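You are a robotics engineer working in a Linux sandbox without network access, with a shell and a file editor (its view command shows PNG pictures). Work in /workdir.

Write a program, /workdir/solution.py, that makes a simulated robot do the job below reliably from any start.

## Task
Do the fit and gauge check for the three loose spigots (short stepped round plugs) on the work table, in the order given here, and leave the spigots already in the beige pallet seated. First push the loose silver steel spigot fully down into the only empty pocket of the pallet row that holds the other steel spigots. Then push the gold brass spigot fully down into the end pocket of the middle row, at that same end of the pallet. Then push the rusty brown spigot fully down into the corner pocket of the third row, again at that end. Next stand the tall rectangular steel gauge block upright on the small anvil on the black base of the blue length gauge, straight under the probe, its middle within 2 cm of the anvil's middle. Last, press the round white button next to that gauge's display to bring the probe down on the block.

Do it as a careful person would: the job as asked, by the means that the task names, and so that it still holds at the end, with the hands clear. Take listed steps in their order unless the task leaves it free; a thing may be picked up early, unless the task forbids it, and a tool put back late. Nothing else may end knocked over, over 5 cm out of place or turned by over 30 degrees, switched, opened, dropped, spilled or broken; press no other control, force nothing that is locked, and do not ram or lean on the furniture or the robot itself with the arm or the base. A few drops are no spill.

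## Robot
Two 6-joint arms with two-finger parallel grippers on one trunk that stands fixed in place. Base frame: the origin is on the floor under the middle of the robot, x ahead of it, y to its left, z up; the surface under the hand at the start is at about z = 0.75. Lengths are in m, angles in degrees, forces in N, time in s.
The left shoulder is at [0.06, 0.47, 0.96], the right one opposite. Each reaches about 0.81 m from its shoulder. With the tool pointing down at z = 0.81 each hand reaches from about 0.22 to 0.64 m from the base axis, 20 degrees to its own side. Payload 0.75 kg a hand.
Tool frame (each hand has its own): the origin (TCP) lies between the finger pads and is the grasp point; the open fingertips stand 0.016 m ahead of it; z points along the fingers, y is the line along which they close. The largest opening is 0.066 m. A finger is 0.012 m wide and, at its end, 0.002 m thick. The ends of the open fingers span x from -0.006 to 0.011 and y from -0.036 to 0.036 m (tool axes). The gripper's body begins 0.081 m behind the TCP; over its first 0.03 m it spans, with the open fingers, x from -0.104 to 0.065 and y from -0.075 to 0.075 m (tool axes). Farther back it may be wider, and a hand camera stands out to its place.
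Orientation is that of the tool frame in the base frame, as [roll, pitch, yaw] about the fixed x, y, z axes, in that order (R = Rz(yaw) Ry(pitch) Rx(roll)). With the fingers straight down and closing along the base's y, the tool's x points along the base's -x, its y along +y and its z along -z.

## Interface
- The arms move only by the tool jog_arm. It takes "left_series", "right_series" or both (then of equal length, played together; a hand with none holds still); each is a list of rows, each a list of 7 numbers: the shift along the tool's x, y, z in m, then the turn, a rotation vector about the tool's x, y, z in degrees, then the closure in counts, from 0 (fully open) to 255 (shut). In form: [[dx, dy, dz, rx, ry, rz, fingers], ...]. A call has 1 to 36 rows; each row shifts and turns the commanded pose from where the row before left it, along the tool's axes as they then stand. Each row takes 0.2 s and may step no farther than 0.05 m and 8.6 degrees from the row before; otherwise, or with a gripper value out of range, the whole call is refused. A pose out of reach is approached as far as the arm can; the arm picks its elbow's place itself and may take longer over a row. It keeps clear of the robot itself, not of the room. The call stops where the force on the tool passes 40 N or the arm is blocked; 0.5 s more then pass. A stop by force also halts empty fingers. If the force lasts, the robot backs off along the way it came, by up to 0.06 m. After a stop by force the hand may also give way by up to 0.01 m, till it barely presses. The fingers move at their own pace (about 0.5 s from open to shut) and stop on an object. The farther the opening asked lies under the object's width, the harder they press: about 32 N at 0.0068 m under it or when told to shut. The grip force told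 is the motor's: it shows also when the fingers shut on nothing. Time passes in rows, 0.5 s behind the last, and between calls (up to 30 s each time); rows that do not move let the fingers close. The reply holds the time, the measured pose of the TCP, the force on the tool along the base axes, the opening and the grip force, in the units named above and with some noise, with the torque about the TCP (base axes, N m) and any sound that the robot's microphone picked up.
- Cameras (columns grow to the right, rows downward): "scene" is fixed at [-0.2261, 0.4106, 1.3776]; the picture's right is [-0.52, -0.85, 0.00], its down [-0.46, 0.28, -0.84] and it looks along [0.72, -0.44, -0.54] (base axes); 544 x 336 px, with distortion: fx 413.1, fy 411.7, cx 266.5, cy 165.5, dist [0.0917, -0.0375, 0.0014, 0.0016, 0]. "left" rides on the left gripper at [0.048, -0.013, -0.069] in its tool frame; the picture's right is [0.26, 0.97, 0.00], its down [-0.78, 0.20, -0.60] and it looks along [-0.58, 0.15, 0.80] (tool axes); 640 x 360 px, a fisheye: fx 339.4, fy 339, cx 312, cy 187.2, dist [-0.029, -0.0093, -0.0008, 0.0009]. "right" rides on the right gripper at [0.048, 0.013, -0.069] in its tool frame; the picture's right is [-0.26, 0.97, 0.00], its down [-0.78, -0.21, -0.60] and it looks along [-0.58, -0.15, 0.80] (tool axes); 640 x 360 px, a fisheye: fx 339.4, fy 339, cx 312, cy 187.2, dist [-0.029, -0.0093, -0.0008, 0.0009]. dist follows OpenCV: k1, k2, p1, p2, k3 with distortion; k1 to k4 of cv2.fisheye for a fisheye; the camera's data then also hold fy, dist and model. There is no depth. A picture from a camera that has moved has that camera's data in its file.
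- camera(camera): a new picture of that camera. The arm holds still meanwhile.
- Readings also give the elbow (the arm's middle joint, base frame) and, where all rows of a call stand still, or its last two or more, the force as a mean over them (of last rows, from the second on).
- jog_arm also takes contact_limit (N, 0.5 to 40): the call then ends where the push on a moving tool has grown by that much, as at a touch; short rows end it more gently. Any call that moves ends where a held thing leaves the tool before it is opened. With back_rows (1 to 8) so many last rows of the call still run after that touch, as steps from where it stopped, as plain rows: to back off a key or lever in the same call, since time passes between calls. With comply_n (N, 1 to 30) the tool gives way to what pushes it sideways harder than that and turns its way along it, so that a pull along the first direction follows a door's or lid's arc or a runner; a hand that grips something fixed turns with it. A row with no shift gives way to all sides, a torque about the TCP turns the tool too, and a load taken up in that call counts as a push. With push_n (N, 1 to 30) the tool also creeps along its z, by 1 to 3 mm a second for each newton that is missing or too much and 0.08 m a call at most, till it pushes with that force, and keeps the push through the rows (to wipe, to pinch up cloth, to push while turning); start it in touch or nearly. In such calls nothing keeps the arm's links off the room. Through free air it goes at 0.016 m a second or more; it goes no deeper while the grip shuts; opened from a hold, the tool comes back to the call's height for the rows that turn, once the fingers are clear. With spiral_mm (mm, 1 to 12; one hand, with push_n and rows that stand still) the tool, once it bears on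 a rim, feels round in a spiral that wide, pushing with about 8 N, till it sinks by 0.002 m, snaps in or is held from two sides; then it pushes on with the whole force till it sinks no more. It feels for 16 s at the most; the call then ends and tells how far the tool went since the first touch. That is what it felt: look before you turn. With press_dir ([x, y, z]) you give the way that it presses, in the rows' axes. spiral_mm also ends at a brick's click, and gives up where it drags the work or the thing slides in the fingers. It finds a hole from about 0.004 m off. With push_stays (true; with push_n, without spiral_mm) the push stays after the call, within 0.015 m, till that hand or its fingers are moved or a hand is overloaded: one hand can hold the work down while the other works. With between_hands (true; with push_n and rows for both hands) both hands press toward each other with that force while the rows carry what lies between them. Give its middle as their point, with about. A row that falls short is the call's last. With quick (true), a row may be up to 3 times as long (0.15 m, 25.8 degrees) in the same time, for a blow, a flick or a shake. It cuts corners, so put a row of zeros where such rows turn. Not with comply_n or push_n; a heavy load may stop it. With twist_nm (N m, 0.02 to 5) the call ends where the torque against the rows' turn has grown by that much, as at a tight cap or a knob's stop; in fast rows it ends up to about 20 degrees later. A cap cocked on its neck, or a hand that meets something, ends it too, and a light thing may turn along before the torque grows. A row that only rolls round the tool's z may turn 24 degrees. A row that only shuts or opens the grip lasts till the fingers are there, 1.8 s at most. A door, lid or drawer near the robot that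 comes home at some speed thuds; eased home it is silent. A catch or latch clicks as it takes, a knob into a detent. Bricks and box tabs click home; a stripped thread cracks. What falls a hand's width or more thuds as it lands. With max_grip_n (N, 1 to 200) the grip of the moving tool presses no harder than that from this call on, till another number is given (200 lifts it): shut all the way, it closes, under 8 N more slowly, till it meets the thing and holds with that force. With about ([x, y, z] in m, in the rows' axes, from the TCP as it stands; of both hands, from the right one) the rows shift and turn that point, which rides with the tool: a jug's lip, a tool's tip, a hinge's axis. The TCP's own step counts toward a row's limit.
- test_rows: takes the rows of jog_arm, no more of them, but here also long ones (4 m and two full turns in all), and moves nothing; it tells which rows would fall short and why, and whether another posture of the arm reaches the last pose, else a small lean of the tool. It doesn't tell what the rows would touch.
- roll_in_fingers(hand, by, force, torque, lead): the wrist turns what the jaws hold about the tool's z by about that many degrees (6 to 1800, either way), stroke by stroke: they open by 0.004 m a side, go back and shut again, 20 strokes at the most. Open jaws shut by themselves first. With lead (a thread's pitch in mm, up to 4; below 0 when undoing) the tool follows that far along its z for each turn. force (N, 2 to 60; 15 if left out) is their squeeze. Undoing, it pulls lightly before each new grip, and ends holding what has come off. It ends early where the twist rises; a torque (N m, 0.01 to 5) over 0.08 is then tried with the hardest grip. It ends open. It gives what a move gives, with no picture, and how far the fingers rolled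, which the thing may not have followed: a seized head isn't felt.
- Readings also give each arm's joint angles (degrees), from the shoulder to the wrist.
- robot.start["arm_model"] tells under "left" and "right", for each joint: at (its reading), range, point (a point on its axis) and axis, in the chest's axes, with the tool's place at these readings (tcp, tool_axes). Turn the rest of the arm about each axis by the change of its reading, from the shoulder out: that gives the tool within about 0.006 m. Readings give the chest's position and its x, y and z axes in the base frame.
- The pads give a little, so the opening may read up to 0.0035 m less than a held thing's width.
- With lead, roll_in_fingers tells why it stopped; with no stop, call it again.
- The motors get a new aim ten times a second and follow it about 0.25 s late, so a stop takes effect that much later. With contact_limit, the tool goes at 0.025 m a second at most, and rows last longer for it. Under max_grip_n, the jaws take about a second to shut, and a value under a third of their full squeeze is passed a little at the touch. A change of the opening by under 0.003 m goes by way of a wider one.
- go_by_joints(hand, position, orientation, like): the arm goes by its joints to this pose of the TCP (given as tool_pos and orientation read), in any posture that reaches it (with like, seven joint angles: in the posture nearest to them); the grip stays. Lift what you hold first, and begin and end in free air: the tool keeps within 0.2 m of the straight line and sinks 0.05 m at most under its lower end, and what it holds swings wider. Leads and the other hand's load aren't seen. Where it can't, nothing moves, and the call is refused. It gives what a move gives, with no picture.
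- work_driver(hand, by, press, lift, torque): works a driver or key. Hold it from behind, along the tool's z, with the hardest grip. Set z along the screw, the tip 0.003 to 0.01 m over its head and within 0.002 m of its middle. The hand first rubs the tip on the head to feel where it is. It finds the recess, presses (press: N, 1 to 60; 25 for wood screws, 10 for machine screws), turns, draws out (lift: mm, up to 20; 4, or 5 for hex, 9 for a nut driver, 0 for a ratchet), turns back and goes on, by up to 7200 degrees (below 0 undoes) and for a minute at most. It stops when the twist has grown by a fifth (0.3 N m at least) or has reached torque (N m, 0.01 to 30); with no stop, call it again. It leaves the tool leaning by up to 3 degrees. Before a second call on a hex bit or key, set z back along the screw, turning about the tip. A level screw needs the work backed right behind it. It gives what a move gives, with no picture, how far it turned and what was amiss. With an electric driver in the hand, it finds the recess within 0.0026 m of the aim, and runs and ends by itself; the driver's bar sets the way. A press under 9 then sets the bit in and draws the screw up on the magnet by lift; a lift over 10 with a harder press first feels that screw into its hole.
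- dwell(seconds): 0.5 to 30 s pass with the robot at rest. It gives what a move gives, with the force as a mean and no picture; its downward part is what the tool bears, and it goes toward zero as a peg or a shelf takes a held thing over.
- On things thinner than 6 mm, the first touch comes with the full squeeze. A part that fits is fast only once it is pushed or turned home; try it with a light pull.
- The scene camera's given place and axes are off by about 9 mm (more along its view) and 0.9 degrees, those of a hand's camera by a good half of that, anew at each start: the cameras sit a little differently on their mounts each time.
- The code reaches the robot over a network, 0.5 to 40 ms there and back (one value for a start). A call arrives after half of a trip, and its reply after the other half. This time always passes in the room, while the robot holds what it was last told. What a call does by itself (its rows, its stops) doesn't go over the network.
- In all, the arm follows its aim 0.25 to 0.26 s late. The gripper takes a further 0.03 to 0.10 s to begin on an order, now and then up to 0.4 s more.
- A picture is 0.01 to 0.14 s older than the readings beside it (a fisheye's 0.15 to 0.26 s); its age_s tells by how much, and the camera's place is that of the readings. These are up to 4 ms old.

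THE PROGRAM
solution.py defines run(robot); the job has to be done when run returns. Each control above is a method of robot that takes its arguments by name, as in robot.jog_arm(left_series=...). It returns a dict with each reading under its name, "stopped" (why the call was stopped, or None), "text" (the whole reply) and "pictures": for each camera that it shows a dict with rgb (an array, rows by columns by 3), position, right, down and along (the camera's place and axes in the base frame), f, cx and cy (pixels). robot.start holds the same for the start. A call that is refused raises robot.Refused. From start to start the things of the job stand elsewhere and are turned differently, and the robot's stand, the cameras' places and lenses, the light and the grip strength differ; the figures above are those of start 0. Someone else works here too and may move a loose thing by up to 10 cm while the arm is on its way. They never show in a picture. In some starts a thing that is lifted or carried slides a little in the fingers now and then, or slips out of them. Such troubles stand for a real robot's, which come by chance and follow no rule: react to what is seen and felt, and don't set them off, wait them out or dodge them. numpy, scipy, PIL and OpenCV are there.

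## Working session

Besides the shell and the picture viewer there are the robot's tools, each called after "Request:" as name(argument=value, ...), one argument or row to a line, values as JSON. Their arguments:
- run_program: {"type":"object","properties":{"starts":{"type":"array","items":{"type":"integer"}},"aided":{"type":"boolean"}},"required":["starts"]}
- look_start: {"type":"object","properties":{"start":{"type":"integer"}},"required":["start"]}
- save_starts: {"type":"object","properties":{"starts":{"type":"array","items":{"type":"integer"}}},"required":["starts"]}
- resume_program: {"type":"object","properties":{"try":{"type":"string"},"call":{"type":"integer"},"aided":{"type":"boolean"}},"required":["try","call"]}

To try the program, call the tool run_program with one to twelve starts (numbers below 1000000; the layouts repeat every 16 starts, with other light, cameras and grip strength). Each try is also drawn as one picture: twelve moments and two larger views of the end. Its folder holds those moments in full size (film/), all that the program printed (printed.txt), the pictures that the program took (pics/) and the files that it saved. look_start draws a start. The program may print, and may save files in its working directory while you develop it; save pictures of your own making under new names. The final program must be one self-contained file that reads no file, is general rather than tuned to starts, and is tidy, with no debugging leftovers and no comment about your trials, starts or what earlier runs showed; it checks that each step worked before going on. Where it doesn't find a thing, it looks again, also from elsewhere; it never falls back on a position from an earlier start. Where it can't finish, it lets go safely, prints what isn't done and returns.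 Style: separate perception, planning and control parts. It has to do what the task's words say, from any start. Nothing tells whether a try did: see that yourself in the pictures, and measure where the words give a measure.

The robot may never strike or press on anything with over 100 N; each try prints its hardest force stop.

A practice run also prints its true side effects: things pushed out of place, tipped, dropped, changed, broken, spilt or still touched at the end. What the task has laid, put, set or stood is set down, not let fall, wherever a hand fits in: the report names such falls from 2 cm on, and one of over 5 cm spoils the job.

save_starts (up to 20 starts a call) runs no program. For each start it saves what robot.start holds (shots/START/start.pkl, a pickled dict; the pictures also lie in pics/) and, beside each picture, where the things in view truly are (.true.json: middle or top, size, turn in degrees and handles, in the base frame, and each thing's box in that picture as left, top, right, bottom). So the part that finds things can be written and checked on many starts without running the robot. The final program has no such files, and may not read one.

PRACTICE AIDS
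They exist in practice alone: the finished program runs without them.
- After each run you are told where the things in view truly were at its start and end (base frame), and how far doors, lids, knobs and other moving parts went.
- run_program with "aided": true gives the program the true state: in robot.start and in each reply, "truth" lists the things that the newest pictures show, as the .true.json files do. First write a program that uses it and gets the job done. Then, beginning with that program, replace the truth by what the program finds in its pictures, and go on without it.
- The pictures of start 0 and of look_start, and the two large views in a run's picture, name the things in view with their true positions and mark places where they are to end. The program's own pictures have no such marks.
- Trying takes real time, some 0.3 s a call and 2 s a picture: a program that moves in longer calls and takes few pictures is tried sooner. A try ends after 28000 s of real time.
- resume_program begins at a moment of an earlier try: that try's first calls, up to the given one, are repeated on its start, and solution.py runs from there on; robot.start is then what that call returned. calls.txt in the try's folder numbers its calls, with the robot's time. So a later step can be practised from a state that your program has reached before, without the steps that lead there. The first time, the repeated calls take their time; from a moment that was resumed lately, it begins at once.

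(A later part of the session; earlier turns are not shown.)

Request:
run_program(
  starts=[1,4,5,6,7,8],
  aided=true,
)

```text
start 1: the program ran to its end; ended at 358 s after 190 calls; force stops 0; side effects: none; picture: runs/010_start1/film.png
truly, at the start (base frame, m): steel spigot middle [0.41, -0.165, 0.765], turned 154.0 degrees; fifth front pallet pocket top [0.285, -0.005, 0.767], turned -90.0 degrees; brass spigot middle [0.27, -0.147, 0.765], turned -161.0 degrees; fifth middle pallet pocket top [0.353, -0.005, 0.767], turned -90.0 degrees; rusty spigot middle [0.342, -0.22, 0.765], turned -98.0 degrees; fifth back pallet pocket top [0.447, -0.005, 0.767], turned -90.0 degrees; gauge block middle [0.482, -0.256, 0.775], turned -163.0 degrees; gauge anvil top [0.65, -0.285, 0.785], turned -90.0 degrees; white measure button middle [0.556, -0.32, 0.776], slid to -0.0 (shut 0.0, open 0.004); steel spigot middle [0.285, 0.067, 0.783], turned -90.0 degrees; steel spigot middle [0.285, 0.139, 0.783], turned -90.0 degrees; parts pallet middle [0.385, 0.139, 0.765], turned -90.0 degrees; steel spigot middle [0.285, 0.211, 0.783], turned -90.0 degrees; gauge probe middle [0.65, -0.285, 0.975], slid to 0.0 (shut 0.0, open 0.11); steel spigot middle [0.285, 0.283, 0.783], turned -90.0 degrees; green wheel button middle [0.565, -0.445, 0.814], slid to -0.0 (shut 0.0, open 0.004)
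truly, at the end (base frame, m): steel spigot middle [0.286, -0.004, 0.783], turned 153.0 degrees; fifth front pallet pocket top [0.285, -0.005, 0.767], turned -90.0 degrees; brass spigot middle [0.354, -0.002, 0.783], turned -159.0 degrees; fifth middle pallet pocket top [0.353, -0.005, 0.767], turned -90.0 degrees; rusty spigot middle [0.448, -0.004, 0.783], turned -109.0 degrees; fifth back pallet pocket top [0.447, -0.005, 0.767], turned -90.0 degrees; gauge block middle [0.647, -0.284, 0.81], turned -103.0 degrees; gauge anvil top [0.65, -0.285, 0.785], turned -90.0 degrees; white measure button middle [0.556, -0.32, 0.776], slid to -0.0 (shut 0.0, open 0.004); steel spigot middle [0.285, 0.283, 0.783], turned -90.0 degrees; steel spigot middle [0.285, 0.211, 0.783], turned -90.0 degrees; green wheel button middle [0.565, -0.445, 0.814], slid to -0.0 (shut 0.0, open 0.004); red stop button middle [0.565, -0.5, 0.814], slid to -0.0 (shut 0.0, open 0.004); blue cycle button middle [0.565, -0.555, 0.814], slid to -0.0 (shut 0.0, open 0.004); hatch switch middle [0.565, -0.625, 0.822], turned to 0.0 degrees (shut 0.0, open 90.0); gauge probe middle [0.65, -0.285, 0.975], slid to 0.0 (shut 0.0, open 0.11)
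truly, parts that move: white measure button slides from 0 (shut) to 4 (open) mm: -0 at the start, -0 to 2.6 on the way, -0 at the end; gauge probe slides from 0 (shut) to 110 (open) mm: 0 at the start, 0 to 37.1 on the way, 0 at the end; green wheel button slides from 0 (shut) to 4 (open) mm: -0 at the start, -0 to -0 on the way, -0 at the end; red stop button slides from 0 (shut) to 4 (open) mm: -0 at the start, -0 to -0 on the way, -0 at the end; blue cycle button slides from 0 (shut) to 4 (open) mm: -0 at the start, -0 to -0 on the way, -0 at the end; hatch switch turns from 0 (shut) to 90 (open) degrees: 0 at the start, 0 to 0 on the way, 0 at the end; second table drawer slides from 0 (shut) to 340 (open) mm: 0 at the start, 0 to 0 on the way, 0 at the end; first table drawer slides from 0 (shut) to 340 (open) mm: 0 at the start, 0 to 0 on the way, 0 at the end
[163] drive r n=4 head [0 1 0 0 0 0] err [-0.02 -0.17 -0.07  0.02 -0.58  0.36] mm [1.1 2.1 1.9] F [-12.9, -8.0, 1.7]
  [164 right]
  fit_held ('0.88 0.72', array([-0.3,  0. ,  0.2, -0.3,  0.3, -0.3]))
  held_foot (array([-1.3, -2.9,  5.3]), np.float64(1.8))
    [165] drive r n=2 head [ 1  1 -1  0  0  0] err [-0.03  0.03  0.29 -0.12  0.18  0.19] mm [-1.3 -1.7 -1.8] F [-15.5, -8.7, 2.7]
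    [166] drive r n=3 head [-1  1  1  0  0  0] err [-0.04  0.05 -0.02  0.32 -0.02 -0.41] mm [-0.3 -0.4 -0.8] F [-1.1, -0.3, 1.4]
  bear_down (3.0, [-8.4, -2.8, 9.7], array([ 0.6556, -0.2897,  0.8143]))
  [168 right]
  fit_held ('0.79 0.72', array([ 0.4, -0.4, -0.1, -0.4, -0.5,  0.3]))
  held_foot (array([1.5, 0.7, 0.5]), np.float64(1.1))
  lower (np.True_, (array([1.5, 0.7, 0.5]), np.float64(1.1)))
    [169] drive r n=1 head [0 0 0 0 0 0] err [-0.04  0.04 -0.18  0.63  0.07 -0.32] mm [ 0.1 -0.2 -0.2] F [9.6, 6.5, -0.9]
    [171] drive r n=7 head [ 1 -1  1  0  0  0] err [ 0.02  0.14 -0.69 -0.19  0.02  0.17] mm [3.4 2.  2.9] F [14.9, 9.5, -7.3]
  [172 right]
  confirm (True, '0.64 0.56', array([2. , 0.8, 1.8]))
    [176] drive r n=45 head [ 1  1 -1 -1  1  1] err [ 0.06 -0.3  -0.47  0.62 -0.09  0.42] mm [3.1 3.1 5.3] F [-18.9, -5.4, 0.2]
  [177 right]
    [178] drive r n=4 head [1 1 1 0 0 0] err [-0.17 -0.19  0.55  0.1  -0.15 -1.11] mm [-1.9 -1.8 -0.9] F [1.2, 0.2, 3.7]
    [179] drive r n=1 head [-1 -1  1  1 -1 -1] err [-0.12 -0.22  0.06  0.24 -0.42 -1.37] mm [ 1.9 -0.2  2. ] F [19.2, 4.5, -3.7]
    [180] drive r n=1 head [-1 -1 -1  0  0  0] err [-0.04 -0.04  0.45  0.07  0.08  0.07] mm [-2.8 -0.8 -1.9] F [-2.9, 0.2, -7.3]
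    [181] drive r n=1 head [ 0 -1  1  0  0  0] err [ 0.05  0.05 -0.11 -0.09  0.12  0.19] mm [ 0.   0.3 -0. ] F [20.1, 5.3, -5.2]
  [182 right]
    [183] drive r n=1 head [-1  1 -1  1 -1 -1] err [ 0.09  0.09 -0.22 -0.15  0.22 -0.31] mm [0.2 0.5 0.2] F [-17.5, -2.8, 3.1]
  [184] sound heard click
    [184] drive r n=6 head [ 0  1 -1  0  0  0] err [ 0.07  0.35 -0.18 -0.05  0.31  0.34] mm [-1.2  0.4 -2.4] F [-13.7, -2.1, 5.2]
    [185] drive r n=7 head [ 0 -1  1  0  0  0] err [ 0.01 -0.03 -0.14  0.17 -0.31  0.02] mm [1.8 0.9 1.3] F [20.1, 4.3, -3.5]
    [188] drive r n=33 head [-1  1 -1  1  1 -1] err [-0.   -0.14  0.1  -0.3  -0.44  0.55] mm [ 1.4 -0.2  0.9] F [-15.2, -6.6, -0.5]
  [189 right]
  shows_length True
    [190] drive r n=24 head [-1 -1  1  1  1  1] err [-0.68  0.19  0.21  0.12  0.31 -0.92] mm [-1.2 -1.9 -1.7] F [10.6, 1.5, 5.7]
calls 190 cpu 40 wall 814

start 4: the program ran to its end; ended at 291 s after 149 calls; force stops 0; side effects: none; picture: runs/010_start4/film.png
truly, at the start (base frame, m): steel spigot middle [0.351, -0.204, 0.765], turned 165.0 degrees; fifth front pallet pocket top [0.285, -0.024, 0.767], turned -90.0 degrees; brass spigot middle [0.295, -0.119, 0.765], turned 26.0 degrees; fifth middle pallet pocket top [0.353, -0.024, 0.767], turned -90.0 degrees; rusty spigot middle [0.277, -0.245, 0.765], turned -119.0 degrees; fifth back pallet pocket top [0.447, -0.024, 0.767], turned -90.0 degrees; gauge block middle [0.306, -0.325, 0.775], turned -152.0 degrees; gauge anvil top [0.65, -0.285, 0.785], turned -90.0 degrees; white measure button middle [0.556, -0.32, 0.776], slid to -0.0 (shut 0.0, open 0.004); steel spigot middle [0.285, 0.048, 0.783], turned -90.0 degrees; steel spigot middle [0.285, 0.12, 0.783], turned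 -90.0 degrees; parts pallet middle [0.385, 0.12, 0.765], turned -90.0 degrees; steel spigot middle [0.285, 0.192, 0.783], turned -90.0 degrees; gauge probe middle [0.65, -0.285, 0.975], slid to 0.0 (shut 0.0, open 0.11); steel spigot middle [0.285, 0.264, 0.783], turned -90.0 degrees; green wheel button middle [0.565, -0.445, 0.814], slid to -0.0 (shut 0.0, open 0.004)
truly, at the end (base frame, m): steel spigot middle [0.287, -0.021, 0.783], turned 162.0 degrees; fifth front pallet pocket top [0.285, -0.024, 0.767], turned -90.0 degrees; brass spigot middle [0.352, -0.025, 0.783], turned 26.0 degrees; fifth middle pallet pocket top [0.353, -0.024, 0.767], turned -90.0 degrees; rusty spigot middle [0.449, -0.023, 0.783], turned -141.0 degrees; fifth back pallet pocket top [0.447, -0.024, 0.767], turned -90.0 degrees; gauge block middle [0.649, -0.284, 0.81], turned -102.0 degrees; gauge anvil top [0.65, -0.285, 0.785], turned -90.0 degrees; white measure button middle [0.556, -0.32, 0.776], slid to -0.0 (shut 0.0, open 0.004); green wheel button middle [0.565, -0.445, 0.814], slid to -0.0 (shut 0.0, open 0.004); red stop button middle [0.565, -0.5, 0.814], slid to -0.0 (shut 0.0, open 0.004); blue cycle button middle [0.565, -0.555, 0.814], slid to -0.0 (shut 0.0, open 0.004); hatch switch middle [0.565, -0.625, 0.822], turned to 0.0 degrees (shut 0.0, open 90.0); gauge probe middle [0.65, -0.285, 0.975], slid to 0.0 (shut 0.0, open 0.11)
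truly, parts that move: white measure button slides from 0 (shut) to 4 (open) mm: -0 at the start, -0 to 3.5 on the way, -0 at the end; gauge probe slides from 0 (shut) to 110 (open) mm: 0 at the start, 0 to 39.3 on the way, 0 at the end; green wheel button slides from 0 (shut) to 4 (open) mm: -0 at the start, -0 to -0 on the way, -0 at the end; second table drawer slides from 0 (shut) to 340 (open) mm: 0 at the start, 0 to 0 on the way, 0 at the end; red stop button slides from 0 (shut) to 4 (open) mm: -0 at the start, -0 to -0 on the way, -0 at the end; blue cycle button slides from 0 (shut) to 4 (open) mm: -0 at the start, -0 to -0 on the way, -0 at the end; hatch switch turns from 0 (shut) to 90 (open) degrees: 0 at the start, 0 to 0 on the way, 0 at the end; third table drawer slides from 0 (shut) to 340 (open) mm: 0 at the start, 0 to 0 on the way, 0 at the end
ead [ 1  1 -1 -1  1  1] err [-0.06  0.24  0.39  0.57 -0.48 -0.25] mm [-2.7 -0.3 -5.8] F [-12.4, -7.4, 2.7]
  [123 right]
  fit_held ('0.83 0.71', array([-0.3,  0.3,  0.1,  0.1,  0.3,  0.1]))
  held_foot (array([ 2.8, -0.2, 16.1]), np.float64(0.8))
    [124] drive r n=5 head [1 1 0 0 0 0] err [-0.05  0.12  0.05 -0.12  0.03  0.27] mm [-0.2 -0.8 -1.4] F [-5.8, -4.7, 1.6]
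  [125 right]
  fit_held ('0.87 0.71', array([-0.1,  0. ,  0.1, -0.1,  0.1,  0.2]))
  held_foot (array([0.2, 0.8, 8.5]), np.float64(1.0))
    [126] drive r n=3 head [ 0  1 -1  0  0  0] err [-0.06 -0.2  -0.04  0.43 -0.07 -0.69] mm [ 0.3 -0.   1.7] F [-16.1, -7.4, 1.8]
    [127] drive r n=1 head [ 0  1 -1  0  0  0] err [ 0.    0.16 -0.06 -0.05  0.01  0.07] mm [ 0.  -0.  -1.2] F [-15.0, -8.2, 2.4]
  bear_down (3.0, [-8.0, -3.6, 9.9], array([ 0.6464, -0.2849,  0.8135]))
  [129 right]
  fit_held ('0.83 0.71', array([ 0. ,  0.1,  0. ,  0.2,  0. , -0.2]))
  held_foot (array([2.3, 0.3, 1. ]), np.float64(1.1))
  lower (np.True_, (array([2.3, 0.3, 1. ]), np.float64(1.1)))
    [130] drive r n=1 head [0 0 0 0 0 0] err [ 0.02  0.13 -0.05 -0.53  0.07  0.7 ] mm [ 0.5  0.  -0.3] F [4.0, 0.1, -0.6]
    [132] drive r n=7 head [ 1 -1  1  0  0  0] err [ 0.15 -0.22 -0.57  0.32 -0.16 -0.17] mm [2.4 3.8 5. ] F [15.2, 8.6, -7.8]
  [133 right]
  confirm (True, '0.56 0.74', array([0.3, 1.3, 4. ]))
    [137] drive r n=44 head [ 1  1 -1 -1  1  1] err [-0.07 -0.3  -0.47 -0.1   0.33  0.5 ] mm [ 2.3 -0.2  4.9] F [-18.3, -5.8, 0.6]
  [138 right]
    [139] drive r n=4 head [0 1 1 0 0 0] err [ 0.07  0.04 -0.    0.11  0.46  0.03] mm [-1.9  0.6 -0.5] F [-1.1, -0.8, 3.0]
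    [140] drive r n=1 head [ 1 -1  1  0  0  0] err [ 0.01  0.04  0.04 -0.13 -0.02 -0.11] mm [-0.3 -0.3 -0.6] F [19.2, 3.7, -5.4]
  [141 right]
    [142] drive r n=2 head [-1  1 -1  0  0  0] err [ 0.18 -0.15  0.44 -0.03 -0.43  0.33] mm [-1.3  1.2 -0.6] F [-13.8, -2.0, 2.9]
  [143] sound heard click
    [143] drive r n=6 head [ 1  1 -1  0  0  0] err [ 0.14  0.47 -0.4  -0.05  0.32 -0.06] mm [-0.3  1.2 -2.4] F [-15.0, -5.4, 6.5]
    [144] drive r n=7 head [ 0 -1  1  0  0  0] err [ 0.1  -0.09  0.16  0.17 -0.29 -0.11] mm [-0.1  1.2  0.2] F [13.1, 3.1, -4.4]
    [147] drive r n=33 head [-1  1 -1  0  0 -1] err [ 0.08  0.06 -0.4   0.   -0.13 -0.02] mm [2.1 1.9 1.7] F [-15.2, -7.9, 0.5]
  [148 right]
  shows_length True
    [149] drive r n=24 head [-1 -1  1  1  1  1] err [-0.05  0.23  0.1   0.27 -0.14  0.05] mm [ 0.7  0.7 -1.3] F [9.2, 2.2, 6.3]
calls 149 cpu 29 wall 683

start 5: the program ran to its end; ended at 325 s after 190 calls; force stops 0; side effects: none; picture: runs/010_start5/film.png
truly, at the start (base frame, m): steel spigot middle [0.442, -0.316, 0.765], turned 64.0 degrees; fifth front pallet pocket top [0.277, -0.166, 0.767], turned -91.0 degrees; brass spigot middle [0.321, -0.319, 0.765], turned 70.0 degrees; fifth middle pallet pocket top [0.345, -0.167, 0.767], turned -91.0 degrees; rusty spigot middle [0.29, -0.434, 0.765], turned -176.0 degrees; fifth back pallet pocket top [0.439, -0.169, 0.767], turned -91.0 degrees; gauge block middle [0.47, -0.392, 0.775], turned 153.0 degrees; gauge anvil top [0.65, -0.285, 0.785], turned -90.0 degrees; white measure button middle [0.556, -0.32, 0.776], slid to -0.0 (shut 0.0, open 0.004); gauge probe middle [0.65, -0.285, 0.975], slid to 0.0 (shut 0.0, open 0.11); green wheel button middle [0.565, -0.445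, 0.814], slid to -0.0 (shut 0.0, open 0.004); red stop button middle [0.565, -0.5, 0.814], slid to -0.0 (shut 0.0, open 0.004); blue cycle button middle [0.565, -0.555, 0.814], slid to -0.0 (shut 0.0, open 0.004); hatch switch middle [0.565, -0.625, 0.822], turned to 0.0 degrees (shut 0.0, open 90.0); yellow reset button middle [0.624, -0.555, 0.814], slid to -0.0 (shut 0.0, open 0.004); first table drawer middle [0.37, 0.516, 0.63], slid to 0.0 (shut 0.0, open 0.34)
truly, at the end (base frame, m): steel spigot middle [0.28, -0.163, 0.783], turned 56.0 degrees; fifth front pallet pocket top [0.278, -0.166, 0.767], turned -91.0 degrees; brass spigot middle [0.346, -0.167, 0.783], turned 132.0 degrees; fifth middle pallet pocket top [0.346, -0.167, 0.767], turned -91.0 degrees; rusty spigot middle [0.442, -0.169, 0.783], turned -161.0 degrees; fifth back pallet pocket top [0.44, -0.169, 0.767], turned -91.0 degrees; gauge block middle [0.648, -0.284, 0.81], turned 168.0 degrees; gauge anvil top [0.65, -0.285, 0.785], turned -90.0 degrees; white measure button middle [0.556, -0.32, 0.776], slid to -0.0 (shut 0.0, open 0.004); green wheel button middle [0.565, -0.445, 0.814], slid to -0.0 (shut 0.0, open 0.004); red stop button middle [0.565, -0.5, 0.814], slid to -0.0 (shut 0.0, open 0.004); blue cycle button middle [0.565, -0.555, 0.814], slid to -0.0 (shut 0.0, open 0.004); hatch switch middle [0.565, -0.625, 0.822], turned to 0.0 degrees (shut 0.0, open 90.0); gauge probe middle [0.65, -0.285, 0.975], slid to 0.0 (shut 0.0, open 0.11)
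truly, parts that move: white measure button slides from 0 (shut) to 4 (open) mm: -0 at the start, -0 to 3.3 on the way, -0 at the end; gauge probe slides from 0 (shut) to 110 (open) mm: 0 at the start, 0 to 37.4 on the way, 0 at the end; green wheel button slides from 0 (shut) to 4 (open) mm: -0 at the start, -0 to -0 on the way, -0 at the end; red stop button slides from 0 (shut) to 4 (open) mm: -0 at the start, -0 to -0 on the way, -0 at the end; blue cycle button slides from 0 (shut) to 4 (open) mm: -0 at the start, -0 to -0 on the way, -0 at the end; hatch switch turns from 0 (shut) to 90 (open) degrees: 0 at the start, 0 to 0 on the way, 0 at the end; yellow reset button slides from 0 (shut) to 4 (open) mm: -0 at the start, -0 to -0 on the way, -0 at the end; first table drawer slides from 0 (shut) to 340 (open) mm: 0 at the start, 0 to 0 on the way, 0 at the end
 0.81] mm [-1.3  0.   0.2] F [-16.4, -8.4, 2.8]
  [163 right]
  fit_held ('0.88 0.71', array([-0. , -0.1,  0. , -0.1,  0. , -0.1]))
  held_foot (array([ 1.3, -0.1,  6.8]), np.float64(0.2))
    [164] drive r n=3 head [1 1 0 0 0 0] err [ 0.02  0.18  0.   -0.29  0.12  0.24] mm [-0.2 -0.5 -1.5] F [-1.0, 0.0, 2.5]
    [165] drive r n=3 head [ 0  1 -1  0  0  0] err [-0.04  0.02  0.03 -0.02 -0.08  0.14] mm [ 0.  -0.3 -0.4] F [-14.4, -8.0, 3.6]
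  bear_down (3.0, [-13.6, -6.3, 11.2], array([ 0.6553, -0.2906,  0.8135]))
  [167 right]
  fit_held ('0.83 0.71', array([-0.3, -0.2, -0.1, -0.2,  0.3, -0. ]))
  held_foot (array([ 1.5,  0.1, -0.1]), np.float64(1.0))
  lower (np.True_, (array([ 1.5,  0.1, -0.1]), np.float64(1.0)))
    [168] drive r n=1 head [0 0 0 0 0 0] err [-0.09  0.01 -0.21  0.89 -0.09 -1.05] mm [ 0.3 -0.  -0. ] F [13.1, 6.2, -1.0]
    [170] drive r n=7 head [ 1 -1  1  0  0  0] err [ 0.2  -0.09 -0.52  0.58  0.22 -0.28] mm [1.4 2.7 3.2] F [15.2, 7.6, -9.6]
  [171 right]
  confirm (True, '0.76 0.78', array([2.4, 2.5, 1.2]))
    [175] drive r n=45 head [ 1  1 -1 -1  1  1] err [-0.05 -0.51 -0.51  0.43  0.29  0.23] mm [2.8 1.6 7.2] F [-17.3, -5.2, 1.1]
  [176 right]
    [177] drive r n=4 head [1 1 1 0 0 0] err [-0.23 -0.14  0.24 -1.1  -0.12  1.22] mm [ 0.3 -5.2 -0.4] F [3.6, 0.7, 5.4]
    [178] drive r n=1 head [-1 -1  1 -1 -1  1] err [-0.09  0.03 -0.43 -0.01  0.15 -0.22] mm [ 2.2 -0.3  1.8] F [20.7, 5.6, -6.5]
    [179] drive r n=1 head [-1 -1 -1  0  0  0] err [ 0.06  0.03  0.13  0.4   0.03 -0.17] mm [-1.2  1.4 -0.7] F [4.4, 2.2, -7.9]
    [180] drive r n=1 head [1 0 1 0 0 0] err [ 0.08  0.07  0.06  0.19  0.05 -0.22] mm [-1.   1.1 -0.8] F [9.1, 1.1, 0.0]
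  [181 right]
    [182] drive r n=2 head [ 1  1 -1  0  0  0] err [-0.03  0.18 -0.28 -0.09  0.32  0.1 ] mm [ 0.2 -0.3 -0.4] F [-16.7, -4.4, 4.2]
    [183] drive r n=6 head [ 0  1 -1  0  0  0] err [-0.04  0.34  0.1   0.04 -0.13  0.04] mm [-1.1 -0.5 -3.5] F [-18.1, -4.0, 4.3]
  [184] sound heard click
  bear_down (3.0, [-11.6, -1.9, 6.3], array([ 0.5607, -0.3231,  0.7805]))
    [185] drive r n=7 head [ 0 -1  1  0  0  0] err [ 0.08  0.11 -0.17  0.04 -0.28 -0.01] mm [1.5 1.1 0.1] F [18.7, 5.9, -4.9]
    [188] drive r n=33 head [-1  1 -1  1  1 -1] err [ 0.05 -0.11  0.46 -0.92 -0.45  0.98] mm [ 0.1 -2.2 -1. ] F [-16.0, -6.3, 0.4]
  [189 right]
  shows_length True
    [190] drive r n=24 head [-1 -1  1  1  1  1] err [-0.25  0.08  0.03 -0.13  0.4  -0.39] mm [-1.3 -1.3 -0.4] F [11.3, 0.8, 4.7]
calls 190 cpu 33 wall 753

start 6: the program ran to its end; ended at 2160 s after 859 calls; force stops 0; side effects: none; picture: runs/010_start6/film.png
truly, at the start (base frame, m): steel spigot middle [0.477, -0.063, 0.765], turned -87.0 degrees; fifth front pallet pocket top [0.335, 0.071, 0.767], turned -90.0 degrees; brass spigot middle [0.387, -0.093, 0.765], turned 9.0 degrees; fifth middle pallet pocket top [0.403, 0.071, 0.767], turned -90.0 degrees; rusty spigot middle [0.318, -0.126, 0.765], turned -173.0 degrees; fifth back pallet pocket top [0.497, 0.071, 0.767], turned -90.0 degrees; gauge block middle [0.445, -0.249, 0.775], turned -116.0 degrees; gauge anvil top [0.7, -0.185, 0.785], turned -90.0 degrees; white measure button middle [0.606, -0.22, 0.776], slid to -0.0 (shut 0.0, open 0.004); steel spigot middle [0.335, 0.143, 0.783], turned -90.0 degrees; steel spigot middle [0.335, 0.215, 0.783], turned -90.0 degrees; steel spigot middle [0.335, 0.287, 0.783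], turned -90.0 degrees; parts pallet middle [0.435, 0.215, 0.765], turned -90.0 degrees; gauge probe middle [0.7, -0.185, 0.975], slid to 0.0 (shut 0.0, open 0.11); green wheel button middle [0.615, -0.345, 0.814], slid to -0.0 (shut 0.0, open 0.004); red stop button middle [0.615, -0.4, 0.814], slid to -0.0 (shut 0.0, open 0.004)
truly, at the end (base frame, m): steel spigot middle [0.337, 0.074, 0.783], turned -81.0 degrees; fifth front pallet pocket top [0.335, 0.071, 0.767], turned -90.0 degrees; brass spigot middle [0.406, 0.072, 0.783], turned 36.0 degrees; fifth middle pallet pocket top [0.403, 0.071, 0.767], turned -90.0 degrees; rusty spigot middle [0.5, 0.068, 0.783], turned -157.0 degrees; fifth back pallet pocket top [0.497, 0.071, 0.767], turned -90.0 degrees; gauge block middle [0.698, -0.185, 0.81], turned -86.0 degrees; gauge anvil top [0.7, -0.185, 0.785], turned -90.0 degrees; white measure button middle [0.606, -0.22, 0.776], slid to -0.0 (shut 0.0, open 0.004); steel spigot middle [0.335, 0.215, 0.783], turned -90.0 degrees; hatch switch middle [0.615, -0.525, 0.822], turned to 0.0 degrees (shut 0.0, open 90.0); blue cycle button middle [0.615, -0.455, 0.814], slid to -0.0 (shut 0.0, open 0.004)
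truly, parts that move: white measure button slides from 0 (shut) to 4 (open) mm: -0 at the start, -0 to -0 on the way, -0 at the end; gauge probe slides from 0 (shut) to 110 (open) mm: 0 at the start, 0 to 0 on the way, 0 at the end; green wheel button slides from 0 (shut) to 4 (open) mm: -0 at the start, -0 to -0 on the way, -0 at the end; red stop button slides from 0 (shut) to 4 (open) mm: -0 at the start, -0 to -0 on the way, -0 at the end; blue cycle button slides from 0 (shut) to 4 (open) mm: -0 at the start, -0 to -0 on the way, -0 at the end; second table drawer slides from 0 (shut) to 340 (open) mm: 0 at the start, 0 to 0 on the way, 0 at the end; first table drawer slides from 0 (shut) to 340 (open) mm: 0 at the start, 0 to 0 on the way, 0 at the end; third table drawer slides from 0 (shut) to 340 (open) mm: 0 at the start, 0 to 0 on the way, 0 at the end
[-6.7, -15.4, 0.0]
  [816 right]
  note_parts {}
    [818] drive r n=9 head [-1  1  1 -1 -1  1] err [ 0.52  0.46 -0.03 -0.89 -0.47  1.46] mm [-3.7  2.6 -4. ] F [0.3, 0.5, 3.7]
  [819 right]
  note_parts {}
    [822] drive r n=43 head [-1 -1  1  1  1 -1] err [-0.66 -0.21  0.39  0.18  0.3  -0.83] mm [-3.9 -1.3 -0.8] F [11.2, -1.0, -4.1]
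  [823 right]
  note_parts {}
    [826] drive r n=43 head [ 1  1 -1  1  1 -1] err [ 0.02 -0.01 -0.73 -0.37 -0.26  0.57] mm [2.5 2.9 4.8] F [-10.5, -24.4, -1.1]
  [827 right]
  note_parts {}
    [830] drive r n=44 head [ 0  1 -1  0 -1  0] err [-0.28 -0.2   0.63  1.21 -0.03 -0.99] mm [-2.3  3.  -1.7] F [-11.8, 6.4, 0.7]
  [831 right]
  note_parts {}
    [832] drive r n=22 head [ 1 -1  1  1  1 -1] err [-0.19 -0.28  0.17  0.22  0.17  0.06] mm [-1.8  0.   0.1] F [10.8, -0.7, 4.8]
    [834] drive l n=17 head [-1  1 -1 -1 -1 -1] err [ 0.45  0.46 -0.62 -0.15  1.19  0.85] mm [-0.4  2.7 -0.3] F [-11.8, 3.1, 1.3]
  [835 left]
  note_parts {}
    [836] drive l n=17 head [ 1 -1  1  0  1  1] err [ 0.35  0.41 -0.53 -0.33  0.04  0.28] mm [2.3 0.1 1.3] F [8.9, -0.8, 3.7]
    [838] drive r n=20 head [-1  1  1  0 -1  1] err [-0.25  0.39 -0.41  0.11  0.45 -1.04] mm [-0.4 -1.2 -0.5] F [1.9, -0.6, 7.3]
  [839 right]
  note_parts {}
    [842] drive r n=46 head [ 1  1 -1  1 -1 -1] err [ 0.33 -0.54  0.02  0.01 -0.61 -0.22] mm [-1.9  2.9  7.1] F [-8.4, -20.8, 3.8]
  [843 right]
  note_parts {}
    [845] drive r n=41 head [-1 -1  1 -1  1  1] err [ 0.22 -0.11  0.14  1.05  0.33  0.08] mm [-1.8  4.4 -0.6] F [9.8, 1.4, 4.8]
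    [847] drive l n=17 head [ 1  1 -1 -1 -1 -1] err [-0.52  0.07 -0.18 -0.12  0.02 -0.09] mm [ 1.7 -3.5  0.3] F [-13.1, -2.8, 0.8]
  [848 left]
  note_parts {}
    [850] drive l n=13 head [ 1 -1  1  0 -1 -1] err [ 0.29 -0.45  0.44 -0.11  0.14  0.23] mm [-3.   0.1  0. ] F [13.5, 2.2, -1.4]
  [851 left]
  note_parts {}
    [853] drive l n=18 head [ 1  1 -1  0  1  1] err [-0.28  0.24 -0.29 -0.13  0.22 -0.39] mm [ 1.8 -1.9 -0.5] F [-12.6, -9.0, -0.7]
  [854 left]
  note_parts {}
    [856] drive l n=12 head [ 1 -1  1  0 -1 -1] err [ 0.01  0.42 -0.28 -0.06  0.02 -0.15] mm [ 1.   0.7 -1.2] F [9.8, 7.5, -3.1]
  [857 left]
  note_parts {}
the gauge block wasn't found
SETBACK
  [858 left]
not done: the gauge block couldn't be brought to its place ['steel spigot', 'brass spigot', 'rusty spigot']
    [859] drive l n=20 head [-1 -1 -1  0  1  1] err [ 0.2  -0.25  0.1  -0.15 -0.28  0.67] mm [0.1 0.2 0.3] F [1.5, 2.0, -8.5]
calls 859 cpu 277 wall 4027

start 7: the program ran to its end; ended at 280 s after 168 calls; force stops 0; side effects: gauge block tipped; gauge block is still touched; picture: runs/010_start7/film.png
truly, at the start (base frame, m): steel spigot middle [0.383, -0.138, 0.765], turned 65.0 degrees; fifth front pallet pocket top [0.285, -0.011, 0.767], turned -90.0 degrees; brass spigot middle [0.306, -0.112, 0.765], turned -91.0 degrees; fifth middle pallet pocket top [0.353, -0.011, 0.767], turned -90.0 degrees; rusty spigot middle [0.257, -0.185, 0.765], turned 60.0 degrees; fifth back pallet pocket top [0.447, -0.011, 0.767], turned -90.0 degrees; gauge block middle [0.296, -0.319, 0.775], turned -128.0 degrees; gauge anvil top [0.65, -0.285, 0.785], turned -90.0 degrees; white measure button middle [0.556, -0.32, 0.776], slid to -0.0 (shut 0.0, open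 0.004); steel spigot middle [0.285, 0.061, 0.783], turned -90.0 degrees; steel spigot middle [0.285, 0.133, 0.783], turned -90.0 degrees; parts pallet middle [0.385, 0.133, 0.765], turned -90.0 degrees; steel spigot middle [0.285, 0.205, 0.783], turned -90.0 degrees; green wheel button middle [0.565, -0.445, 0.814], slid to -0.0 (shut 0.0, open 0.004); gauge probe middle [0.65, -0.285, 0.975], slid to 0.0 (shut 0.0, open 0.11); red stop button middle [0.565, -0.5, 0.814], slid to -0.0 (shut 0.0, open 0.004)
truly, at the end (base frame, m): steel spigot middle [0.286, -0.009, 0.783], turned 73.0 degrees; fifth front pallet pocket top [0.285, -0.011, 0.767], turned -90.0 degrees; brass spigot middle [0.354, -0.009, 0.783], turned -90.0 degrees; fifth middle pallet pocket top [0.353, -0.011, 0.767], turned -90.0 degrees; rusty spigot middle [0.449, -0.009, 0.783], turned 16.0 degrees; fifth back pallet pocket top [0.447, -0.011, 0.767], turned -90.0 degrees; gauge block middle [0.254, -0.467, 1.074], turned 180.0 degrees; gauge anvil top [0.65, -0.285, 0.785], turned -90.0 degrees; white measure button middle [0.556, -0.32, 0.776], slid to -0.0 (shut 0.0, open 0.004); steel spigot middle [0.285, 0.277, 0.783], turned -90.0 degrees; steel spigot middle [0.285, 0.205, 0.783], turned -90.0 degrees; green wheel button middle [0.565, -0.445, 0.814], slid to -0.0 (shut 0.0, open 0.004); red stop button middle [0.565, -0.5, 0.814], slid to -0.0 (shut 0.0, open 0.004); blue cycle button middle [0.565, -0.555, 0.814], slid to -0.0 (shut 0.0, open 0.004); hatch switch middle [0.565, -0.625, 0.822], turned to 0.0 degrees (shut 0.0, open 90.0)
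truly, parts that move: white measure button slides from 0 (shut) to 4 (open) mm: -0 at the start, -0 to -0 on the way, -0 at the end; green wheel button slides from 0 (shut) to 4 (open) mm: -0 at the start, -0 to -0 on the way, -0 at the end; gauge probe slides from 0 (shut) to 110 (open) mm: 0 at the start, 0 to 0 on the way, 0 at the end; red stop button slides from 0 (shut) to 4 (open) mm: -0 at the start, -0 to -0 on the way, -0 at the end; blue cycle button slides from 0 (shut) to 4 (open) mm: -0 at the start, -0 to -0 on the way, -0 at the end; hatch switch turns from 0 (shut) to 90 (open) degrees: 0 at the start, 0 to 0 on the way, 0 at the end; yellow reset button slides from 0 (shut) to 4 (open) mm: -0 at the start, -0 to -0 on the way, -0 at the end; second table drawer slides from 0 (shut) to 340 (open) mm: 0 at the start, 0 to 0 on the way, 0 at the end
3.9]), np.float64(8.4))
there is no free way for the gauge block
SETBACK
  [148 right]
    [149] drive r n=2 head [ 0 -1  1  0  0  0] err [ 0.04  0.04 -0.16  0.01  0.05 -0.05] mm [0.4 0.7 0.2] F [13.0, 10.2, -10.4]
  [150 right]
  fit_held ('0.76 0.74', array([-0.1, -0.3, -0.1, -0.3,  0. , -0. ]))
  held_foot (array([-345.9,  -33.3,   33.7]), np.float64(9.9))
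there is no free way for the gauge block
SETBACK
  [151 right]
    [152] drive r n=2 head [ 0 -1  1  0  0  0] err [-0.01 -0.04 -0.16 -0.03 -0.05 -0.04] mm [1.  0.6 0.4] F [12.2, 9.7, -9.1]
  [153 right]
  fit_held ('0.74 0.74', array([ 0.,  0.,  0.,  0., -0., -0.]))
  held_foot (array([-346.4,  -33.4,   43.5]), np.float64(11.2))
there is no free way for the gauge block
SETBACK
  [154 right]
    [155] drive r n=2 head [ 0 -1  1  0  0  0] err [-0.05 -0.   -0.17 -0.05  0.06 -0.15] mm [0.9 0.2 0.5] F [12.1, 10.8, -9.9]
  [156 right]
  fit_held ('0.76 0.75', array([-0. , -0.2, -0. , -0.3,  0. ,  0.1]))
  held_foot (array([-346.6,  -33.3,   53.1]), np.float64(12.8))
there is no free way for the gauge block
SETBACK
  [157 right]
    [158] drive r n=2 head [ 0 -1  1  0  0  0] err [ 0.03 -0.07 -0.23 -0.04  0.02  0.05] mm [1.1 0.9 0.9] F [13.0, 9.6, -8.9]
  [159 right]
  fit_held ('0.72 0.74', array([ 0.1,  0.3,  0.1,  0.3, -0.1, -0.2]))
  held_foot (array([-347.3,  -33.5,   62.5]), np.float64(14.2))
there is no free way for the gauge block
SETBACK
  [160 right]
    [161] drive r n=2 head [ 0 -1  1  0  0  0] err [ 0.05 -0.12 -0.01 -0.07 -0.01  0.08] mm [0.2 0.2 0.6] F [11.9, 9.6, -8.0]
  [162 right]
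  fit_held ('0.74 0.73', array([-0.1,  0.1,  0.1,  0.1,  0.1,  0.2]))
  held_foot (array([-347.1,  -33.1,   72.2]), np.float64(15.7))
there is no free way for the gauge block
SETBACK
  [163 right]
    [164] drive r n=2 head [ 0 -1  1  0  0  0] err [-0.06 -0.14  0.02  0.12 -0.05 -0.09] mm [-0.   0.1  0.5] F [10.4, 9.1, -8.7]
  [165 right]
  fit_held ('0.74 0.72', array([ 0.1,  0.2,  0.3,  0.2,  0. , -0.1]))
  held_foot (array([-346.6,  -32.7,   82.3]), np.float64(17.3))
there is no free way for the gauge block
SETBACK
  [166 right]
    [167] drive r n=2 head [ 0 -1  1  0  0  0] err [ 0.06 -0.32  0.18 -0.05 -0.09  0.08] mm [-0.4 -0.2  1. ] F [12.0, 9.0, -7.9]
not done: the gauge block couldn't be brought to its place ['steel spigot', 'brass spigot', 'rusty spigot']
    [168] drive r n=21 head [-1 -1  1  1  1  1] err [-0.18  0.3   0.03  0.14 -0.39  0.05] mm [ 2.  -0.1 -1.2] F [10.8, 0.3, 4.1]
calls 168 cpu 46 wall 714

start 8: the program ran to its end; ended at 271 s after 159 calls; force stops 3, the hardest at 40 N; side effects: gauge block is still touched; picture: runs/010_start8/film.png
truly, at the start (base frame, m): steel spigot middle [0.418, -0.129, 0.765], turned -130.0 degrees; fifth front pallet pocket top [0.332, -0.01, 0.767], turned -90.0 degrees; brass spigot middle [0.333, -0.099, 0.765], turned -83.0 degrees; fifth middle pallet pocket top [0.4, -0.011, 0.767], turned -90.0 degrees; rusty spigot middle [0.328, -0.206, 0.765], turned 161.0 degrees; fifth back pallet pocket top [0.494, -0.012, 0.767], turned -90.0 degrees; gauge block middle [0.449, -0.206, 0.775], turned -37.0 degrees; gauge anvil top [0.7, -0.135, 0.785], turned -90.0 degrees; white measure button middle [0.606, -0.17, 0.776], slid to -0.0 (shut 0.0, open 0.004); steel spigot middle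 [0.333, 0.061, 0.783], turned -90.0 degrees; steel spigot middle [0.334, 0.133, 0.783], turned -90.0 degrees; steel spigot middle [0.334, 0.205, 0.783], turned -90.0 degrees; parts pallet middle [0.433, 0.133, 0.765], turned -90.0 degrees; steel spigot middle [0.335, 0.276, 0.783], turned -90.0 degrees; green wheel button middle [0.615, -0.295, 0.814], slid to -0.0 (shut 0.0, open 0.004); red stop button middle [0.615, -0.35, 0.814], slid to -0.0 (shut 0.0, open 0.004)
truly, at the end (base frame, m): steel spigot middle [0.332, -0.008, 0.783], turned -134.0 degrees; fifth front pallet pocket top [0.332, -0.01, 0.767], turned -90.0 degrees; brass spigot middle [0.402, -0.008, 0.783], turned -91.0 degrees; fifth middle pallet pocket top [0.4, -0.011, 0.767], turned -90.0 degrees; rusty spigot middle [0.496, -0.01, 0.783], turned 122.0 degrees; fifth back pallet pocket top [0.494, -0.012, 0.767], turned -90.0 degrees; gauge block middle [0.692, -0.15, 0.811], turned 3.0 degrees; gauge anvil top [0.7, -0.135, 0.785], turned -90.0 degrees; white measure button middle [0.606, -0.17, 0.776], slid to -0.0 (shut 0.0, open 0.004); gauge probe middle [0.7, -0.135, 0.975], slid to 0.0 (shut 0.0, open 0.11); green wheel button middle [0.615, -0.295, 0.814], slid to -0.0 (shut 0.0, open 0.004); red stop button middle [0.615, -0.35, 0.814], slid to -0.0 (shut 0.0, open 0.004); yellow reset button middle [0.674, -0.405, 0.814], slid to -0.0 (shut 0.0, open 0.004); blue cycle button middle [0.615, -0.405, 0.814], slid to -0.0 (shut 0.0, open 0.004); main switch middle [0.712, -0.475, 0.821], turned to 90.0 degrees (shut 0.0, open 90.0); hatch switch middle [0.615, -0.475, 0.822], turned to 0.0 degrees (shut 0.0, open 90.0)
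truly, parts that move: white measure button slides from 0 (shut) to 4 (open) mm: -0 at the start, -0 to -0 on the way, -0 at the end; green wheel button slides from 0 (shut) to 4 (open) mm: -0 at the start, -0 to -0 on the way, -0 at the end; red stop button slides from 0 (shut) to 4 (open) mm: -0 at the start, -0 to -0 on the way, -0 at the end; blue cycle button slides from 0 (shut) to 4 (open) mm: -0 at the start, -0 to -0 on the way, -0 at the end; hatch switch turns from 0 (shut) to 90 (open) degrees: 0 at the start, 0 to 0 on the way, 0 at the end; second table drawer slides from 0 (shut) to 340 (open) mm: 0 at the start, 0 to 0 on the way, 0 at the end; gauge probe slides from 0 (shut) to 110 (open) mm: 0 at the start, 0 to 0 on the way, 0 at the end; third table drawer slides from 0 (shut) to 340 (open) mm: 0 at the start, 0 to 0 on the way, 0 at the end
.05] mm [ 0.5 -1.4  2. ] F [-20.7, -12.9, 2.1]
  [152 right]
  fit_held ('0.90 0.64', array([-0. , -0.1, -0. , -0.1,  0. ,  0.1]))
  held_foot (array([-0.6,  1.5,  5. ]), np.float64(0.5))
    [153] drive r n=2 head [-1  1 -1  0  0  0] err [-0.12 -0.22  1.09 -0.77 -0.61  0.72] mm [-1.1 -2.4 -3.5] F [-17.8, -12.1, 1.3]
    [154] drive r n=4 head [-1  1  1  0  0  0] err [ 0.11  0.33  0.23  0.36  0.48 -0.4 ] mm [-3.  -0.7 -6.8] F [1.2, 1.3, 1.0]
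  lower (False, (array([3.4, 1.2, 7. ]), np.float64(0.8)))
the right arm stopped (stopped in row 4 (right hand): the force on the tool passed its limit at 40 N (the readings are from after the stop); the commanded pose is now the measured one)
SETBACK
  [156 right]
not done: the right arm stopped (stopped in row 5 (right hand): the force on the tool passed its limit at 40 N (the readings are from after the stop); the commanded pose is now the measured one) ['steel spigot', 'brass spigot', 'rusty spigot']
Traceback (most recent call last):
  File "solution.py", line 1798, in run
    _run(rec)
    ~~~~^^^^^
  File "solution.py", line 1720, in run
    Job(robot).run()
    ~~~~~~~~~~~~~~^^
  File "solution.py", line 1716, in run
    self.park()
    ~~~~~~~~~^^
  File "solution.py", line 1369, in park
    self.travel(parked(self.arm.hand))
    ~~~~~~~~~~~^^^^^^^^^^^^^^^^^^^^^^^
  File "solution.py", line 1360, in travel
    self.arm.follow(legs)
    ~~~~~~~~~~~~~~~^^^^^^
  File "solution.py", line 1289, in follow
    self.drive([self.world.readings_for(self.hand, tool) for leg in legs for tool in leg])
    ~~~~~~~~~~^^^^^^^^^^^^^^^^^^^^^^^^^^^^^^^^^^^^^^^^^^^^^^^^^^^^^^^^^^^^^^^^^^^^^^^^^^^^
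  File "solution.py", line 1754, in _drive2
    _drive(self, targets, *a, **k)
    ~~~~~~^^^^^^^^^^^^^^^^^^^^^^^^
  File "solution.py", line 1279, in drive
    self.play([forward(self.hand, command) for command in commands[1:]])
    ~~~~~~~~~^^^^^^^^^^^^^^^^^^^^^^^^^^^^^^^^^^^^^^^^^^^^^^^^^^^^^^^^^^^
  File "solution.py", line 1268, in play
    self.call(self.robot.jog_arm, **{self.hand + "_series": rows[first:first + 36]})
    ~~~~~~~~~^^^^^^^^^^^^^^^^^^^^^^^^^^^^^^^^^^^^^^^^^^^^^^^^^^^^^^^^^^^^^^^^^^^^^^^
  File "solution.py", line 1236, in call
    raise Setback(f"the {self.hand} arm stopped ({trouble})")
<run_path>.Setback: the right arm stopped (stopped in row 4 (right hand): the force on the tool passed its limit at 40 N (the readings are from after the stop); the commanded pose is now the measured one)

calls 159 cpu 31 wall 644
```

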